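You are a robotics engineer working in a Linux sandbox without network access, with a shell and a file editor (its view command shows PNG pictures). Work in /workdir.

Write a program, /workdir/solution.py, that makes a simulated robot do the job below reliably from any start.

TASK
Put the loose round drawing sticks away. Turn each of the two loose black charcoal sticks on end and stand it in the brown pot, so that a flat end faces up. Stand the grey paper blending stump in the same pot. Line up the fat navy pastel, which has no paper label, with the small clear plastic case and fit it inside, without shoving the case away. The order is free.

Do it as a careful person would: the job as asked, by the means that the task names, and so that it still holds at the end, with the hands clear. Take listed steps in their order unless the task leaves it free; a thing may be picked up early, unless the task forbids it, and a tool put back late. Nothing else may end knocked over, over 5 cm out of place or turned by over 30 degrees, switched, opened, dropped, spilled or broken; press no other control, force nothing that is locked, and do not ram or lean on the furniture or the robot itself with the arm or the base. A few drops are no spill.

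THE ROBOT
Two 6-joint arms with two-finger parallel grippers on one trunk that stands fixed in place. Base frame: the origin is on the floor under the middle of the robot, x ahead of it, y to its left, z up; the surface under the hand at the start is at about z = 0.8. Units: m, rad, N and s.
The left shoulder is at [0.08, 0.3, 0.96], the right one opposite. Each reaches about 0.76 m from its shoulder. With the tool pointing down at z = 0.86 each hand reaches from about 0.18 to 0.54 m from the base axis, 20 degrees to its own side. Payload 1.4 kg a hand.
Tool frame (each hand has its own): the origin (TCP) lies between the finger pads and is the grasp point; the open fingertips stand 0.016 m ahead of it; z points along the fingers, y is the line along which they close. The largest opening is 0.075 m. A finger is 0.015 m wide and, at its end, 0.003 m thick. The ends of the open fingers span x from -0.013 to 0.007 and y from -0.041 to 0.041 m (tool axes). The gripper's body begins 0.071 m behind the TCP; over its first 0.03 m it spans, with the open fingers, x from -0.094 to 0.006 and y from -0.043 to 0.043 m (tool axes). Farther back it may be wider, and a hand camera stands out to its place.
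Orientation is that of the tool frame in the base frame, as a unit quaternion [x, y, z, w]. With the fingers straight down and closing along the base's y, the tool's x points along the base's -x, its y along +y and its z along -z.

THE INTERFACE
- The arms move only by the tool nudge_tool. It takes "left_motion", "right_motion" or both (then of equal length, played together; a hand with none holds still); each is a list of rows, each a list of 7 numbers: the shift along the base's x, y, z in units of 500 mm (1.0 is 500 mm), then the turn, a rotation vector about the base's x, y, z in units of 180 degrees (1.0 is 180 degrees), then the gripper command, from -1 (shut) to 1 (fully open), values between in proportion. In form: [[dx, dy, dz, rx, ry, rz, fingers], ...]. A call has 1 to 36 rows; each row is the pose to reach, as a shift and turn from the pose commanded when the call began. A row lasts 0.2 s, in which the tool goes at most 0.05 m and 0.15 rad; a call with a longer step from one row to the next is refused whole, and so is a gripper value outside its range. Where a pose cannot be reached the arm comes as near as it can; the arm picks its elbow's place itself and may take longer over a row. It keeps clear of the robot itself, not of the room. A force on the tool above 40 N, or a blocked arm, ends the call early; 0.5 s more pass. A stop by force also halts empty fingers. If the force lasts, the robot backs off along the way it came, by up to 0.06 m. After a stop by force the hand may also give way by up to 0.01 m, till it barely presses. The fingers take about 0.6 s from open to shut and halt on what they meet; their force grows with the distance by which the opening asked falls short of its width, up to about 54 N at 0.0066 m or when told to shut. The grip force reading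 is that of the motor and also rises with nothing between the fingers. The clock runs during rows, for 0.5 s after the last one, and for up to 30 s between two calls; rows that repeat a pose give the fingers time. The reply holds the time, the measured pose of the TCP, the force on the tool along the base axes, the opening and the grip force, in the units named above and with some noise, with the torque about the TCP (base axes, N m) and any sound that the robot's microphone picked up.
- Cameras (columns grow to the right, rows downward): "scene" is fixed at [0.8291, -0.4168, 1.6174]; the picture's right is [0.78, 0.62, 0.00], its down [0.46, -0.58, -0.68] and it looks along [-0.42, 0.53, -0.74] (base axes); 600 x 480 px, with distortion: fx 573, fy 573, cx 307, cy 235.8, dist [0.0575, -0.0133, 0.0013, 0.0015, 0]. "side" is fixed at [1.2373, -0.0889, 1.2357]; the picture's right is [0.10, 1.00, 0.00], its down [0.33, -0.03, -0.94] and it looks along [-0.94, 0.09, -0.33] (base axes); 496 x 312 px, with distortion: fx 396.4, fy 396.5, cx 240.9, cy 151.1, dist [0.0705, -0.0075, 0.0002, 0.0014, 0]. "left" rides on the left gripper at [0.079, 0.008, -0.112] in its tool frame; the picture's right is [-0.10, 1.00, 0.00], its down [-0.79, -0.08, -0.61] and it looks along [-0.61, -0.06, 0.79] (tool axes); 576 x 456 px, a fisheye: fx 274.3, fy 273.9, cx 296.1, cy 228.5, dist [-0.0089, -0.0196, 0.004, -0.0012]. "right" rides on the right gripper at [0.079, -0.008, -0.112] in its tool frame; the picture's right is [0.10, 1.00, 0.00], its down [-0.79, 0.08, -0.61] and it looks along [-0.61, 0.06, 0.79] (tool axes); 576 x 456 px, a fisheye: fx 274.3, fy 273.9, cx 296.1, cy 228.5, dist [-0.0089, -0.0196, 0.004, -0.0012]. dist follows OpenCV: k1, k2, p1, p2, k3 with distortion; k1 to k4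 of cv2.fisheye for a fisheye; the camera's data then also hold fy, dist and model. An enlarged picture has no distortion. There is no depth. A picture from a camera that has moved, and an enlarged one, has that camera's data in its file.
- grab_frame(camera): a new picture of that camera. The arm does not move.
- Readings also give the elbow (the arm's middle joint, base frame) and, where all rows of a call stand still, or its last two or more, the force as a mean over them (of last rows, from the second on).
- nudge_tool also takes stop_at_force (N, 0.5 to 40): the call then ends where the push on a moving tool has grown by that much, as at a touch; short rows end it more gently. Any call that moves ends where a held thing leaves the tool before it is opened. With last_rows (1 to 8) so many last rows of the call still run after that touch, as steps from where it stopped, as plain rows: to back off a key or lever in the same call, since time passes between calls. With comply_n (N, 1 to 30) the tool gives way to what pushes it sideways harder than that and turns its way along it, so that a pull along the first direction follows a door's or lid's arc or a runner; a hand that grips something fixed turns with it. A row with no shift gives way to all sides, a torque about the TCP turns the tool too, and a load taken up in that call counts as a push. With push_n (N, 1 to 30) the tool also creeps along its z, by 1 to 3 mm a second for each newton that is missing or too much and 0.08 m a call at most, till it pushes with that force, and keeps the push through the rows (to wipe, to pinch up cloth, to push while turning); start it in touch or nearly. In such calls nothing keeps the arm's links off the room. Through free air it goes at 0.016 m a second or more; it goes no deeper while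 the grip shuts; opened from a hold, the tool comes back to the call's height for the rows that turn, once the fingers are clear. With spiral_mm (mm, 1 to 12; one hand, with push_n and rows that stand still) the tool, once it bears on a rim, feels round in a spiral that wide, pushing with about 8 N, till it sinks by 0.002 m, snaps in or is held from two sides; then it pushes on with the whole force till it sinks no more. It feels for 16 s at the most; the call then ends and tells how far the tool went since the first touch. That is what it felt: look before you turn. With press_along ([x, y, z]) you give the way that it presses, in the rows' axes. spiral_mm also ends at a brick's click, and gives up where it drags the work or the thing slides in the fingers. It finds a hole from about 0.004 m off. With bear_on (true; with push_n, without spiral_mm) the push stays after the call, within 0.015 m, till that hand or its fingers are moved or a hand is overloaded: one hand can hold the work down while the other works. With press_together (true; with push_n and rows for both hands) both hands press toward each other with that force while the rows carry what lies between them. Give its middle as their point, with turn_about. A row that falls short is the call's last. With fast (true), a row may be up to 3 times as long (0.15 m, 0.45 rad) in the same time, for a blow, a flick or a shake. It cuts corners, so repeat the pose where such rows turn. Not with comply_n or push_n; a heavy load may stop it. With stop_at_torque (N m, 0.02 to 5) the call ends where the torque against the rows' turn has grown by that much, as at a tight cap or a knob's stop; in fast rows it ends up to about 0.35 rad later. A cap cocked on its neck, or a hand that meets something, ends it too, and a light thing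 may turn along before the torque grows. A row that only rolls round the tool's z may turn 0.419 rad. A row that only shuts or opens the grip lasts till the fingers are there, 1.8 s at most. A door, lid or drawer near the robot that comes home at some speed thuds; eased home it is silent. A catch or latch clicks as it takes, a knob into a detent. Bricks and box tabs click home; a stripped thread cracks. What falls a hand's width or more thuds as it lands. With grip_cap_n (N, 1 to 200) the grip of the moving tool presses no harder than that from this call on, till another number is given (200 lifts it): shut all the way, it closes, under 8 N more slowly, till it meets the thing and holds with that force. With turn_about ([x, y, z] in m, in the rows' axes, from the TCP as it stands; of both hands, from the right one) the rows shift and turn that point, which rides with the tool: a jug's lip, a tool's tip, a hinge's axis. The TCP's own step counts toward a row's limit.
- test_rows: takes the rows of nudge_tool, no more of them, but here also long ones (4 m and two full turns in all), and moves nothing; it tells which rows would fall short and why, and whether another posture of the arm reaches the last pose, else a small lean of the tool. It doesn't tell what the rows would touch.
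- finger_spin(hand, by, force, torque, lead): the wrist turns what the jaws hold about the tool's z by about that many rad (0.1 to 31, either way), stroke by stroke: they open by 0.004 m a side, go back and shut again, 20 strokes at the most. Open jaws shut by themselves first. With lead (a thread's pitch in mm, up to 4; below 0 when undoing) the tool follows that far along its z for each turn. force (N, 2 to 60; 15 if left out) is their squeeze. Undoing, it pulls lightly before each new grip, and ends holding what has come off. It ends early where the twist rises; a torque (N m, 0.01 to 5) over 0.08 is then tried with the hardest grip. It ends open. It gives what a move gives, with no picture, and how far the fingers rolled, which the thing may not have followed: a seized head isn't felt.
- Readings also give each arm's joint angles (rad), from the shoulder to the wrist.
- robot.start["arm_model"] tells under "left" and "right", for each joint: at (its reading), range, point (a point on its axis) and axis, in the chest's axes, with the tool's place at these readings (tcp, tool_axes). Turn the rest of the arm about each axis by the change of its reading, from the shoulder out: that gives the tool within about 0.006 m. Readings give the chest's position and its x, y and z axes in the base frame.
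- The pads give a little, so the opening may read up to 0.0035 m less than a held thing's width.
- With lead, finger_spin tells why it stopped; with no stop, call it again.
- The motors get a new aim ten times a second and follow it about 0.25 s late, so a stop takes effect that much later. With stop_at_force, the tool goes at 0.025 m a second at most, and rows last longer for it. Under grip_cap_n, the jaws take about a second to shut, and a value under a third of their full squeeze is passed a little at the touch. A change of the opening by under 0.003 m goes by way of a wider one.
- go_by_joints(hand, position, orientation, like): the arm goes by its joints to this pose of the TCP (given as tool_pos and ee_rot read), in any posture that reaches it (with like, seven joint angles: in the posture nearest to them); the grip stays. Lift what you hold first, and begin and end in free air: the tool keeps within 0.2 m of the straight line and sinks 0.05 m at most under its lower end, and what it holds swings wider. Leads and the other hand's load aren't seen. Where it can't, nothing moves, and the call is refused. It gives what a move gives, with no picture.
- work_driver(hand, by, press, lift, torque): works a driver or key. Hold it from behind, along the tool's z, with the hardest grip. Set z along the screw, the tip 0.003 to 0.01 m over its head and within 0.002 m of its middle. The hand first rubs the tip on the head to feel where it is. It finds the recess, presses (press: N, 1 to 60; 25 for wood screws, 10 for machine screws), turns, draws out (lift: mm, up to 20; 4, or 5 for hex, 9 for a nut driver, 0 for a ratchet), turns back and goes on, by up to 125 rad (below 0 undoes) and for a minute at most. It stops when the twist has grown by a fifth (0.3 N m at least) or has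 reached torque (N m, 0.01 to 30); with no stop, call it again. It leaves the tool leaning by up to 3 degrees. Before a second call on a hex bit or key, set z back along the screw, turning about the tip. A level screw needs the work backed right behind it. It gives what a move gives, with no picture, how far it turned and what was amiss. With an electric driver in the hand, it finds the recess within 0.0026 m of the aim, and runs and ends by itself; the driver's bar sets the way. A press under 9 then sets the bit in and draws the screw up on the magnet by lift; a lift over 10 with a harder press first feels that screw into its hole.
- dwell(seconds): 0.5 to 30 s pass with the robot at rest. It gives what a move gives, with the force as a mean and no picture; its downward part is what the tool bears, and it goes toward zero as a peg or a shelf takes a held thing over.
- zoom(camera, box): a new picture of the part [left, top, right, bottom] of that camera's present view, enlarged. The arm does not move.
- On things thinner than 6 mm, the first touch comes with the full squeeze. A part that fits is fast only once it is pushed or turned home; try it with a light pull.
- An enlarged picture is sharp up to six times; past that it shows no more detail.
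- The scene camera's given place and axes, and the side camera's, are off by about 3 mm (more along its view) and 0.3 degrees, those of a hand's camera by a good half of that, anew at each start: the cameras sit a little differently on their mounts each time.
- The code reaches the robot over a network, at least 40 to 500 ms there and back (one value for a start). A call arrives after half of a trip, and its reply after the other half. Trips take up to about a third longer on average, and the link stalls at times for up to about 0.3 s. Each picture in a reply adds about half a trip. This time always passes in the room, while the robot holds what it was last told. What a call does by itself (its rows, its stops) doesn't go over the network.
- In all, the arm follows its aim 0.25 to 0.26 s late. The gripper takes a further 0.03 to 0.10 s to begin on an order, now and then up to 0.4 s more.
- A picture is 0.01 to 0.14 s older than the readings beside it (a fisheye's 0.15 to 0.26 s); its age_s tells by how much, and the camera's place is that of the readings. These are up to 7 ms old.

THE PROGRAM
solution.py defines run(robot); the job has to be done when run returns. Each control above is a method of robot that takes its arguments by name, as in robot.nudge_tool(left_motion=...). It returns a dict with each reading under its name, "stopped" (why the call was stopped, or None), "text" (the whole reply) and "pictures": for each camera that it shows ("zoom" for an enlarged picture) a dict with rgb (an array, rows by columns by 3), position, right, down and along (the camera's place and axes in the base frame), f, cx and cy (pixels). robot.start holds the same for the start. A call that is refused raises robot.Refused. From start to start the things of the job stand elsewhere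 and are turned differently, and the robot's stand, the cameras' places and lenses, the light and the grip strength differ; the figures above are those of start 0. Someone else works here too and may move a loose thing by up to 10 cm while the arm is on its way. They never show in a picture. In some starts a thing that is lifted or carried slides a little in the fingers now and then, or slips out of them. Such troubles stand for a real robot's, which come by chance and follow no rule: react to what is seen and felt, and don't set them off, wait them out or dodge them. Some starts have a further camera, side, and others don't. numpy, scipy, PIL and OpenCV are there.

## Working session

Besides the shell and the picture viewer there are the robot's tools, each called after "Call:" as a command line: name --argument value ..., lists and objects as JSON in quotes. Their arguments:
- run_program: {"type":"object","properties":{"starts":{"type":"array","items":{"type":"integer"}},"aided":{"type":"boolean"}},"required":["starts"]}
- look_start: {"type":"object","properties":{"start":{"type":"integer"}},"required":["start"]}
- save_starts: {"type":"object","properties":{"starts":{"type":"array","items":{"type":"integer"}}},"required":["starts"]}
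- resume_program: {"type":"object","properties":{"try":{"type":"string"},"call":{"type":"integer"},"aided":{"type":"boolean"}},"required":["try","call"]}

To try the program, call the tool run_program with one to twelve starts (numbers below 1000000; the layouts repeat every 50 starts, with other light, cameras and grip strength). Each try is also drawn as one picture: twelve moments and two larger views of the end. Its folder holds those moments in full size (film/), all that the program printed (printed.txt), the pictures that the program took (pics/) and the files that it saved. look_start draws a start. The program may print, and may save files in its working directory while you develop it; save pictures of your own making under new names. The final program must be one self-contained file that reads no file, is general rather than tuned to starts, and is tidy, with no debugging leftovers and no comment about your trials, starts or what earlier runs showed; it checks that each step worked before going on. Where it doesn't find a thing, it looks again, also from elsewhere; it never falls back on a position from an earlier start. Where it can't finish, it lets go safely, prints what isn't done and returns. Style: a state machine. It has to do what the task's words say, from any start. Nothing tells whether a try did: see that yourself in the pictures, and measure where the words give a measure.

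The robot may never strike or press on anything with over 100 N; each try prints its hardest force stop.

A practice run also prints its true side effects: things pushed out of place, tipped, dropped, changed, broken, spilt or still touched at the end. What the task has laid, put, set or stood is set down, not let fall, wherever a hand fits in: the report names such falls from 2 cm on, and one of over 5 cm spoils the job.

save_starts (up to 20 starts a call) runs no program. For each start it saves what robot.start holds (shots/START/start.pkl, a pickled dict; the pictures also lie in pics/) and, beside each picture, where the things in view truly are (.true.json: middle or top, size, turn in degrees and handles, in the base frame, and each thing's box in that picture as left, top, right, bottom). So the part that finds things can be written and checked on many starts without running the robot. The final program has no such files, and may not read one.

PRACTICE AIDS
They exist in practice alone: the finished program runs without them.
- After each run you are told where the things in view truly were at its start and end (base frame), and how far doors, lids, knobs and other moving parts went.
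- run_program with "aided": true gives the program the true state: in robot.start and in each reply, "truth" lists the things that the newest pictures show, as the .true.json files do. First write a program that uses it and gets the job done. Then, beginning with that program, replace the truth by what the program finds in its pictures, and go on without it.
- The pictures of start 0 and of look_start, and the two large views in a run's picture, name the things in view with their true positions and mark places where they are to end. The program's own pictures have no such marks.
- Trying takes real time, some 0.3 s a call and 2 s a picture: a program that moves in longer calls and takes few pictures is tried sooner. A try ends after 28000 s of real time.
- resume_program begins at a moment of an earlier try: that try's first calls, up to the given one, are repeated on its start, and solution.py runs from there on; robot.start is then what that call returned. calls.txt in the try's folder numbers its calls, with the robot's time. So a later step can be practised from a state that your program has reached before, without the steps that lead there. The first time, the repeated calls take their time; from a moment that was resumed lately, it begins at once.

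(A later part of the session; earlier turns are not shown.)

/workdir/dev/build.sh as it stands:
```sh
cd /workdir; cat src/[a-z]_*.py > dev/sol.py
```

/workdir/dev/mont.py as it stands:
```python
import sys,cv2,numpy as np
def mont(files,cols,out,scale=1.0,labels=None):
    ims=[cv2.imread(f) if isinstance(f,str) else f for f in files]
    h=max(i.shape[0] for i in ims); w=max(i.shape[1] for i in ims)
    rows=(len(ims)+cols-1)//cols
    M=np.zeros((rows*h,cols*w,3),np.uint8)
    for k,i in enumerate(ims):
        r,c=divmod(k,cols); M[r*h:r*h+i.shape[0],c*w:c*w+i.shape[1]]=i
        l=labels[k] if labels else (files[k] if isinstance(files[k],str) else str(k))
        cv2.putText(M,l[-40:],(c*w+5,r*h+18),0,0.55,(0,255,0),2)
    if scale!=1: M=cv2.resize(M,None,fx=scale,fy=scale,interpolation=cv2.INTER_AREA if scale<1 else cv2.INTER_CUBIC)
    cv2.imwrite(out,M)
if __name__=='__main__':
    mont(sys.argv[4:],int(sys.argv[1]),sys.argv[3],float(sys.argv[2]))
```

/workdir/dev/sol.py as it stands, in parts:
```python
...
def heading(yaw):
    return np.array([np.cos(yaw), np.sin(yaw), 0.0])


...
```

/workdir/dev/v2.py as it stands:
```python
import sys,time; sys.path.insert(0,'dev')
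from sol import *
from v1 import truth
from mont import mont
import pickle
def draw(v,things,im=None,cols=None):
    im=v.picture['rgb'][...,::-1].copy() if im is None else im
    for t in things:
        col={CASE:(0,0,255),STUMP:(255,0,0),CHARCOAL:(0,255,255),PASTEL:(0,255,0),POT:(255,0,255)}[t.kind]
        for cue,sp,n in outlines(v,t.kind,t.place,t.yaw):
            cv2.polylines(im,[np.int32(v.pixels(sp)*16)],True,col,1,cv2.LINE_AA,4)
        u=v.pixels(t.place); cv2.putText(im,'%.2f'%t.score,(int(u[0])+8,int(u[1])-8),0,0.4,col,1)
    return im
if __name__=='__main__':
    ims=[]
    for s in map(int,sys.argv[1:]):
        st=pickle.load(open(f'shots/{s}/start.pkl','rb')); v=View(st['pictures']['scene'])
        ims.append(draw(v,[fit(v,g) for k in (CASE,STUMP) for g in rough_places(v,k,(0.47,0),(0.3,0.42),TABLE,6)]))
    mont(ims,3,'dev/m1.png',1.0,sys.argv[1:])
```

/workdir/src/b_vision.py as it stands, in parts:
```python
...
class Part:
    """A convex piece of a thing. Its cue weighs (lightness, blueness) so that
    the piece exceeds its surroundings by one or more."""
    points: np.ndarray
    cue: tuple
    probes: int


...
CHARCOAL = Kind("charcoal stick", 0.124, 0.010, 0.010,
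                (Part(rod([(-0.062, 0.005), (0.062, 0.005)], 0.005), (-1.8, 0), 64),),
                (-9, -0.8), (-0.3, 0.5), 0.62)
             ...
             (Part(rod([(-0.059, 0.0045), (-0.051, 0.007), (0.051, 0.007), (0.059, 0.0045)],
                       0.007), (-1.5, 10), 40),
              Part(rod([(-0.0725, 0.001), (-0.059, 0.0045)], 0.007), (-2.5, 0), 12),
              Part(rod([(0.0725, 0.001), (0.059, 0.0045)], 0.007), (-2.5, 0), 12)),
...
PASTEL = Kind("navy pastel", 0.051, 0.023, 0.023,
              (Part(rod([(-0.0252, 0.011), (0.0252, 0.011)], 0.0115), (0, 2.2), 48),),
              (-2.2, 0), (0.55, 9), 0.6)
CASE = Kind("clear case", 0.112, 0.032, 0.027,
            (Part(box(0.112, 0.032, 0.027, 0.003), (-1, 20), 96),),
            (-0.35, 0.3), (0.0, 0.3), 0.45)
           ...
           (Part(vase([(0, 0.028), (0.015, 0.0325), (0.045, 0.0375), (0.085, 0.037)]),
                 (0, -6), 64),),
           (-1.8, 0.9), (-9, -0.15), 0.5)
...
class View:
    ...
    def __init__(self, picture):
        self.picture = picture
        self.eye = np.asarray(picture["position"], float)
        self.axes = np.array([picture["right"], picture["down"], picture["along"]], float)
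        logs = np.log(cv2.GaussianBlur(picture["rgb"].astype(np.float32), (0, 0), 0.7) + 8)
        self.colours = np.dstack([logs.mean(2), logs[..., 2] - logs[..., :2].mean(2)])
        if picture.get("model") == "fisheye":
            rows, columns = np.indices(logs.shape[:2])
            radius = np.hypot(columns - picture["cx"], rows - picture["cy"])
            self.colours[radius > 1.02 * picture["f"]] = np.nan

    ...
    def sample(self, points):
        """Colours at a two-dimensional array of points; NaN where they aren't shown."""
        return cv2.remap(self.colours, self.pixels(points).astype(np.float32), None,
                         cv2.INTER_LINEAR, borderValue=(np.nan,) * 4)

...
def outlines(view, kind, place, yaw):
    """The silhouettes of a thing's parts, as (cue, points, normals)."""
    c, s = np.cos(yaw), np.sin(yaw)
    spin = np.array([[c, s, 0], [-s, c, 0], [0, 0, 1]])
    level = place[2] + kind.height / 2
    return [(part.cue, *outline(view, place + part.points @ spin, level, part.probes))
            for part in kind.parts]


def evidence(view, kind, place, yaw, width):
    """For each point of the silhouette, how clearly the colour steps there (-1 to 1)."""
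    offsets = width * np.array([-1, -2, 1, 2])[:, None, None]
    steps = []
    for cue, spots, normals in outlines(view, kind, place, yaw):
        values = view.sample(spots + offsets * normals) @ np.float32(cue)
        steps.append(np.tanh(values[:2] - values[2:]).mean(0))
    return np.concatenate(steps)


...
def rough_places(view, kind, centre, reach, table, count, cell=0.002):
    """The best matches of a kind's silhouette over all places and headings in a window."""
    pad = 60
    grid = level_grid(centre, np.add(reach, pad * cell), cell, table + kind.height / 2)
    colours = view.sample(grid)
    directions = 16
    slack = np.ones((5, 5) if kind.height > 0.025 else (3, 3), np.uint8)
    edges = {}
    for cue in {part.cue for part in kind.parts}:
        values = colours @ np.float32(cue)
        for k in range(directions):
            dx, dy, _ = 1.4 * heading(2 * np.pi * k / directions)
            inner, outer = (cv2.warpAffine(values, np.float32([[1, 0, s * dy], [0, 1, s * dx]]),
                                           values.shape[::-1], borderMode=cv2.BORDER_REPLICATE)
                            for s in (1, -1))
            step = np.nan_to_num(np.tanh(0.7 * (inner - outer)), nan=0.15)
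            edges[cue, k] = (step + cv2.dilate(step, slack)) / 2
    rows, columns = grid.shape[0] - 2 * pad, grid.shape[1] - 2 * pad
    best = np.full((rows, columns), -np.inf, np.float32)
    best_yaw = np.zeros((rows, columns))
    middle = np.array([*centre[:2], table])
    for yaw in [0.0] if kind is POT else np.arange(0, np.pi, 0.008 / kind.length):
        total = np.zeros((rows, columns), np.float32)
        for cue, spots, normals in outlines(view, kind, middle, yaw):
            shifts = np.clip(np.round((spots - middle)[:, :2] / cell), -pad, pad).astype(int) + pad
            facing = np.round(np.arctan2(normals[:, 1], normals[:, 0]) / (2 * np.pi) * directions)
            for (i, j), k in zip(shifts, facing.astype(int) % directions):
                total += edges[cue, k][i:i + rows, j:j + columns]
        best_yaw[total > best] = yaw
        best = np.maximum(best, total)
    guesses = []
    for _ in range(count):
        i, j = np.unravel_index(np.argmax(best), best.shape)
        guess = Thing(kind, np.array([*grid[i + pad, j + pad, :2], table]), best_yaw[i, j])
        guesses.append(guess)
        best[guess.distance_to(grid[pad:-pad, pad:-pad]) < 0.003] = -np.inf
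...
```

View /workdir/dev/m1.png

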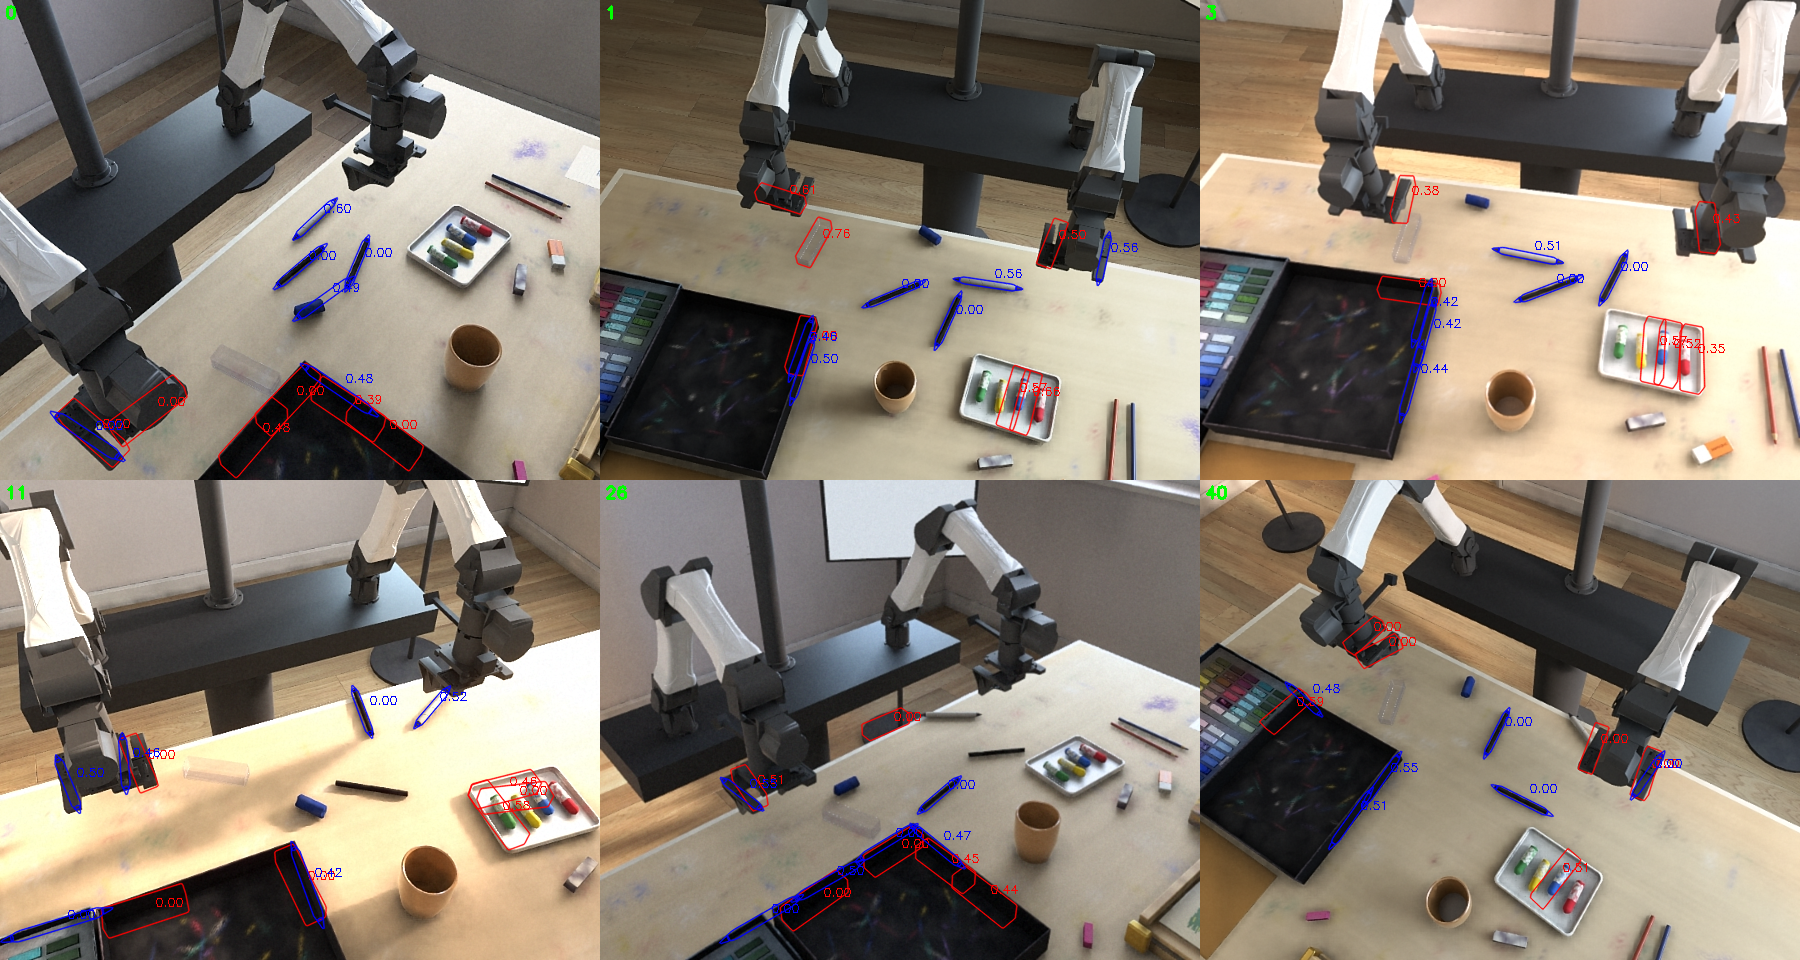

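```bash
cd /workdir && python3 - <<'E'
import re
s=open('src/b_vision.py').read()
s=s.replace('''    """A convex piece of a thing. Its cue weighs (lightness, blueness) so that
    the piece exceeds its surroundings by one or more."""
    points: np.ndarray
    cue: tuple
    probes: int
''','''    """A convex piece of a thing. Its cue weighs (lightness, blueness) so that the piece
    exceeds its surroundings by one or more; steps beyond its limits belong to other things."""
    points: np.ndarray
    cue: tuple
    limits: tuple
    probes: int

    def step(self, inner, outer, dim):
        """How much a change of colour looks like this part's edge (-1 to 1); NaN where
        the surroundings are hidden or too dark to tell."""
        change = inner - outer
        value = np.tanh(change @ np.float32(self.cue))
        value[(np.abs(change) > self.limits).any(-1)] = 0
        value[outer[..., 0] < dim] = np.nan
        return value
''')
s=s.replace("0.005), (-1.8, 0), 64)","0.005), (-1.8, 0), (9, 0.6), 64)")
s=s.replace("(-1.5, 10), 40)","(-1.5, 10), (0.9, 0.45), 40)").replace("(-2.5, 0), 12)","(-2.5, 0), (9, 0.45), 12)")
s=s.replace("(0, 2.2), 48)","(0, 2.2), (9, 9), 48)").replace("(-1, 20), 96)","(-1, 20), (0.45, 0.3), 96)").replace("(0, -6), 64)","(0, -6), (9, 9), 64)")
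s=s.replace('''        if picture.get("model") == "fisheye":
            rows''','''        self.dim = np.percentile(self.colours[..., 0], 90) - 1.3
        if picture.get("model") == "fisheye":
            rows''')
s=s.replace("as (cue, points, normals)","as (part, points, normals)").replace("return [(part.cue, *outline","return [(part, *outline")
s=s.replace('''    for cue, spots, normals in outlines(view, kind, place, yaw):
        values = view.sample(spots + offsets * normals) @ np.float32(cue)
        steps.append(np.tanh(values[:2] - values[2:]).mean(0))''','''    for part, spots, normals in outlines(view, kind, place, yaw):
        colours = view.sample(spots + offsets * normals)
        steps.append(part.step(colours[:2], colours[2:], view.dim).mean(0))''')
s=s.replace('''    for cue in {part.cue for part in kind.parts}:
        values = colours @ np.float32(cue)
        for k in range(directions):
            dx, dy, _ = 1.4 * heading(2 * np.pi * k / directions)
            inner, outer = (cv2.warpAffine(values, np.float32([[1, 0, s * dy], [0, 1, s * dx]]),
                                           values.shape[::-1], borderMode=cv2.BORDER_REPLICATE)
                            for s in (1, -1))
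            step = np.nan_to_num(np.tanh(0.7 * (inner - outer)), nan=0.15)
            edges[cue, k] = (step + cv2.dilate(step, slack)) / 2
''','''    for k in range(directions):
        dx, dy, _ = 1.4 * heading(2 * np.pi * k / directions)
        inner, outer = (cv2.warpAffine(colours, np.float32([[1, 0, s * dy], [0, 1, s * dx]]),
                                       colours.shape[1::-1]) for s in (1, -1))
        for part in kind.parts:
            step = np.nan_to_num(part.step(inner, outer, view.dim), nan=0.1)
            edges[part, k] = (step + cv2.dilate(step, slack)) / 2
''')
s=s.replace("for cue, spots, normals in outlines(view, kind, middle, yaw)","for part, spots, normals in outlines(view, kind, middle, yaw)").replace("edges[cue, k][i","edges[part, k][i")
open('src/b_vision.py','w').write(s)
E
sh dev/build.sh; (python3 dev/v1.py 0 25 > dev/o1.txt &  python3 dev/v1.py 25 50 > dev/o2.txt; wait); cat dev/o1.txt dev/o2.txt
```

```text
 0 | char 0.92( 4,0) 0.91( 4,0) f0.92!| blen 0.64( 6,0) f0.51!| navy 0.73( 4,0) f0.00 | clea 0.55( 3,0) f0.39 | pot 0.69( 4,0) f0.29  2.3
 1 | char 0.89( 2,0) 0.89( 2,0) f0.67!| blen 0.61( 2,1) f0.55!| navy 0.67( 1,6) f0.00 | clea 0.76( 3,0) f0.38 | pot 0.48( 5,0) f0.00  2.2
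 2 | char 0.90( 9,0) 0.90(11,1) f0.94!| blen 0.58( 9,0) f0.53!| navy 0.79(10,1) f0.35 | clea 0.61( 9,0) f0.53!| pot 0.57( 6,0) f0.31  2.4
 3 | char 0.85( 5,0) 0.85( 6,0) f0.96!| blen 0.51( 5,1) f0.53!| navy 0.70( 7,2) f0.00 | clea 0.72( 7,0) f0.49!| pot 0.46( 2,0) f0.00  3.5
 4 | char 0.90( 3,0) 0.88( 2,1) f0.92!| blen 0.54( 4,0) f0.57!| navy 0.74( 4,2) f0.41 | clea --MISSED-- f0.58!| pot 0.61( 1,0) f0.20  3.7
 5 | char 0.88( 3,1) 0.88( 4,0) f0.00 | blen 0.52( 5,1) f0.42 | navy 0.78( 9,0) f0.00 | clea 0.67( 7,0) f0.52!| pot 0.47( 3,0) f0.00  3.6
 6 | char 0.87( 6,0) 0.85( 7,0) f0.00 | blen 0.61( 9,1) f0.48!| navy 0.76( 7,1) f0.00 | clea 0.79( 9,0) f0.48!| pot 0.51( 3,0) f0.34  2.5
 7 | char 0.92( 9,0) 0.91( 9,0) f0.85!| blen 0.65( 8,1) f0.53!| navy 0.81( 9,1) f0.00 | clea 0.74( 9,1) f0.55!| pot 0.48(10,0) f0.14  2.2
 8 | char 0.88( 3,0) 0.88( 3,0) f0.93!| blen --MISSED-- f0.52!| navy 0.70( 3,0) f0.39 | clea 0.59( 1,1) f0.70!| pot 0.61( 5,0) f0.38  2.8
 9 | char 0.91( 3,0) 0.89( 3,0) f0.92!| blen 0.53( 2,1) f0.51!| navy 0.78( 3,0) f0.40 | clea 0.57( 3,0) f0.51!| pot 0.61( 2,0) f0.32  2.2
10 | char 0.88( 3,0) 0.87( 3,0) f0.92!| blen 0.53( 3,0) f0.59!| navy 0.72( 4,2) f0.41 | clea --MISSED-- f0.49!| pot 0.56( 5,0) f0.19  2.5
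11 | char 0.88( 4,0) 0.86( 5,1) f0.92!| blen 0.65( 3,0) f0.61!| navy 0.72( 4,2) f0.36 | clea --MISSED-- f0.72!| pot 0.61( 4,0) f0.34  3.3
12 | char 0.89( 2,0) 0.81( 3,1) f0.94!| blen 0.60( 3,1) f0.41 | navy 0.73( 2,2) f0.00 | clea 0.55( 2,1) f0.45!| pot 0.68( 3,0) f0.19  2.3
13 | char 0.92( 4,0) 0.92( 4,0) f0.97!| blen 0.49( 3,1) f0.51!| navy 0.80( 3,0) f0.41 | clea 0.64( 3,0) f0.55!| pot 0.63( 5,0) f0.33  2.2
14 | char 0.85( 2,0) 0.85( 2,0) f0.96!| blen 0.54( 2,0) f0.72!| navy 0.73( 2,2) f0.00 | clea 0.76( 1,1) f0.49!| pot 0.36( 4,0) f0.35  2.2
15 | char 0.92( 3,0) 0.92( 4,0) f0.88!| blen 0.65( 5,0) f0.51!| navy 0.76( 4,0) f0.38 | clea 0.60( 4,0) f0.57!| pot 0.62( 2,0) f0.40  2.4
16 | char 0.93( 6,0) 0.90( 6,1) f0.97!| blen 0.45(10,0) f0.68!| navy 0.73( 6,4) f0.39 | clea 0.65( 7,0) f0.73!| pot 0.62( 6,0) f0.27  2.6
17 | char 0.87(11,0) 0.85(12,0) f0.84!| blen 0.50(13,0) f0.55!| navy 0.69(12,1) f0.41 | clea --MISSED-- f0.55!| pot 0.60( 7,0) f0.30  2.1
18 | char 0.91( 6,0) 0.90( 6,1) f0.94!| blen 0.47( 4,0) f0.41 | navy 0.75( 6,1) f0.37 | clea 0.66( 5,0) f0.46!| pot 0.62( 5,0) f0.31  2.7
19 | char 0.93( 7,0) 0.89( 7,0) f0.93!| blen 0.61( 6,1) f0.55!| navy 0.81( 8,0) f0.36 | clea 0.73( 7,0) f0.57!| pot 0.65( 7,0) f0.00  2.7
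20 | char 0.93( 6,0) 0.94( 7,0) f0.94!| blen 0.50( 7,0) f0.60!| navy 0.82( 6,1) f0.40 | clea 0.66( 8,0) f0.52!| pot 0.59( 2,0) f0.00  2.8
21 | char 0.89( 5,0) 0.92( 6,0) f0.97!| blen 0.50( 6,0) f0.55!| navy 0.80( 5,2) f0.00 | clea 0.73( 7,0) f0.48!| pot 0.47( 4,0) f0.32  3.3
22 | char 0.87(12,1) 0.86(16,1) f0.97!| blen 0.53(16,1) f0.43 | navy 0.71(14,0) f0.40 | clea 0.56(14,0) f0.52!| pot 0.70( 8,0) f0.00  2.6
23 | char 0.84( 4,0) 0.87( 4,0) f0.96!| blen --MISSED-- f0.56!| navy 0.63( 4,2) f0.00 | clea 0.73( 4,0) f0.47!| pot 0.67( 4,0) f0.00  2.1
24 | char 0.89( 6,0) 0.88( 6,0) f0.96!| blen 0.58( 3,1) f0.40 | navy 0.75( 5,1) f0.00 | clea 0.61( 4,0) f0.47!| pot 0.67( 7,0) f0.00  2.4
25 | char 0.87( 4,0) 0.86( 4,1) f0.96!| blen 0.59( 4,1) f0.47!| navy 0.71( 6,2) f0.00 | clea 0.67( 5,0) f0.53!| pot 0.51( 1,0) f0.40  3.5
26 | char 0.86( 6,0) 0.82( 8,1) f0.89!| blen --MISSED-- f0.75!| navy 0.62( 6,2) f0.42 | clea --MISSED-- f0.57!| pot 0.71( 5,0) f0.32  3.3
27 | char 0.92( 4,0) 0.91( 5,0) f0.91!| blen 0.65( 4,0) f0.56!| navy 0.79( 5,2) f0.40 | clea 0.66( 5,0) f0.53!| pot 0.61( 3,0) f0.00  2.3
28 | char 0.82( 6,0) 0.81( 6,0) f0.92!| blen 0.53( 7,1) f0.50!| navy 0.69( 6,0) f0.33 | clea 0.60( 6,1) f0.53!| pot 0.46( 6,0) f0.19  2.8
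29 | char 0.87( 5,0) 0.86( 6,0) f0.80!| blen 0.61( 4,0) f0.47!| navy 0.60( 5,4) f0.00 | clea --MISSED-- f0.53!| pot 0.63( 6,0) f0.00  2.4
30 | char 0.92( 5,0) 0.91( 5,0) f0.00 | blen 0.67( 4,0) f0.47!| navy 0.80( 5,2) f0.00 | clea 0.70( 6,0) f0.55!| pot 0.54( 7,0) f0.00  2.8
31 | char 0.88( 4,1) 0.85( 4,1) f0.97!| blen 0.52( 5,0) f0.60!| navy 0.77( 2,1) f0.39 | clea 0.67( 1,0) f0.63!| pot 0.65( 6,0) f0.00  3.3
32 | char 0.89( 1,1) 0.87( 1,0) f0.96!| blen 0.65( 1,1) f0.64!| navy 0.78( 1,0) f0.00 | clea 0.67( 2,0) f0.61!| pot 0.42( 5,0) f0.00  2.8
33 | char 0.87( 5,1) 0.86( 5,0) f0.96!| blen 0.51( 2,1) f0.45 | navy 0.76( 4,0) f0.39 | clea 0.61( 4,0) f0.54!| pot 0.50( 7,0) f0.32  2.2
34 | char 0.89( 4,0) 0.88( 4,1) f0.95!| blen 0.52( 3,1) f0.50!| navy 0.75( 4,3) f0.37 | clea 0.66( 4,0) f0.42 | pot 0.52( 2,0) f0.15  2.2
35 | char 0.92( 4,0) 0.93( 4,1) f0.97!| blen 0.63( 3,0) f0.62!| navy 0.76( 4,2) f0.38 | clea 0.65( 5,0) f0.59!| pot 0.58( 6,0) f0.31  2.2
36 | char 0.86( 2,0) 0.85( 2,0) f0.57 | blen 0.56( 4,0) f0.42 | navy 0.69( 1,2) f0.00 | clea 0.62( 2,0) f0.50!| pot 0.60( 4,0) f0.00  2.2
37 | char 0.87( 3,0) 0.83( 2,0) f0.00 | blen 0.49( 4,2) f0.44 | navy 0.75( 4,3) f0.00 | clea 0.67( 3,1) f0.73!| pot 0.57( 2,0) f0.16  2.3
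38 | char 0.86( 8,0) 0.84( 8,0) f0.91!| blen 0.50( 8,1) f0.60!| navy 0.70( 7,5) f0.00 | clea 0.65( 8,0) f0.64!| pot 0.53(11,0) f0.12  2.2
39 | char 0.91( 4,0) 0.91( 5,0) f0.92!| blen 0.55( 6,0) f0.63!| navy 0.73( 5,0) f0.40 | clea 0.64( 6,1) f0.50!| pot 0.68( 4,0) f0.39  2.0
40 | char 0.92( 6,0) 0.88( 5,0) f0.91!| blen --MISSED-- f0.67!| navy 0.82( 5,1) f0.00 | clea 0.77( 4,1) f0.57!| pot 0.00( 7,0) f0.00  2.1
41 | char 0.89( 3,1) 0.88( 4,0) f0.94!| blen 0.53( 6,0) f0.51!| navy 0.75( 5,0) f0.36 | clea 0.56( 5,0) f0.43 | pot 0.52( 4,0) f0.30  2.2
42 | char 0.87( 6,0) 0.89( 5,0) f0.59 | blen 0.54( 4,0) f0.57!| navy 0.81( 5,2) f0.37 | clea 0.61( 3,1) f0.48!| pot 0.64( 6,0) f0.00  3.0
43 | char 0.89( 8,1) 0.90( 8,1) f0.97!| blen 0.64( 8,0) f0.55!| navy 0.72( 9,3) f0.00 | clea 0.57( 8,0) f0.50!| pot 0.56(11,0) f0.00  2.2
44 | char 0.92( 4,0) 0.92( 4,0) f0.89!| blen 0.51( 5,0) f0.60!| navy 0.81( 3,1) f0.00 | clea 0.67( 2,1) f0.69!| pot 0.61( 5,0) f0.14  2.6
45 | char 0.88( 8,0) 0.87(10,0) f0.00 | blen 0.62(11,0) f0.45!| navy 0.75( 7,1) f0.33 | clea 0.57(10,0) f0.50!| pot 0.70( 7,0) f0.00  2.2
46 | char 0.86( 6,0) 0.83( 6,0) f0.00 | blen 0.58( 5,0) f0.59!| navy 0.72( 5,2) f0.36 | clea 0.63( 4,0) f0.54!| pot 0.44( 8,0) f0.22  2.3
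47 | char 0.89( 4,0) 0.81( 6,0) f0.59 | blen 0.53( 7,1) f0.47!| navy 0.79( 8,1) f0.00 | clea 0.64(10,0) f0.51!| pot 0.52( 4,0) f0.22  2.8
48 | char 0.90( 4,0) 0.91( 4,1) f0.00 | blen 0.55( 3,1) f0.55!| navy 0.80( 5,1) f0.00 | clea 0.63( 6,0) f0.58!| pot 0.50( 4,0) f0.26  2.7
49 | char 0.87( 3,0) 0.84( 3,1) f0.94!| blen 0.48( 4,0) f0.40 | navy 0.71( 1,2) f0.00 | clea 0.54( 2,0) f0.44 | pot 0.67( 3,0) f0.18  2.5
```

```bash
cd /workdir && python3 dev/v2.py 4 8 11 14 16 26 37 44 10
```

```text
(no output)
```

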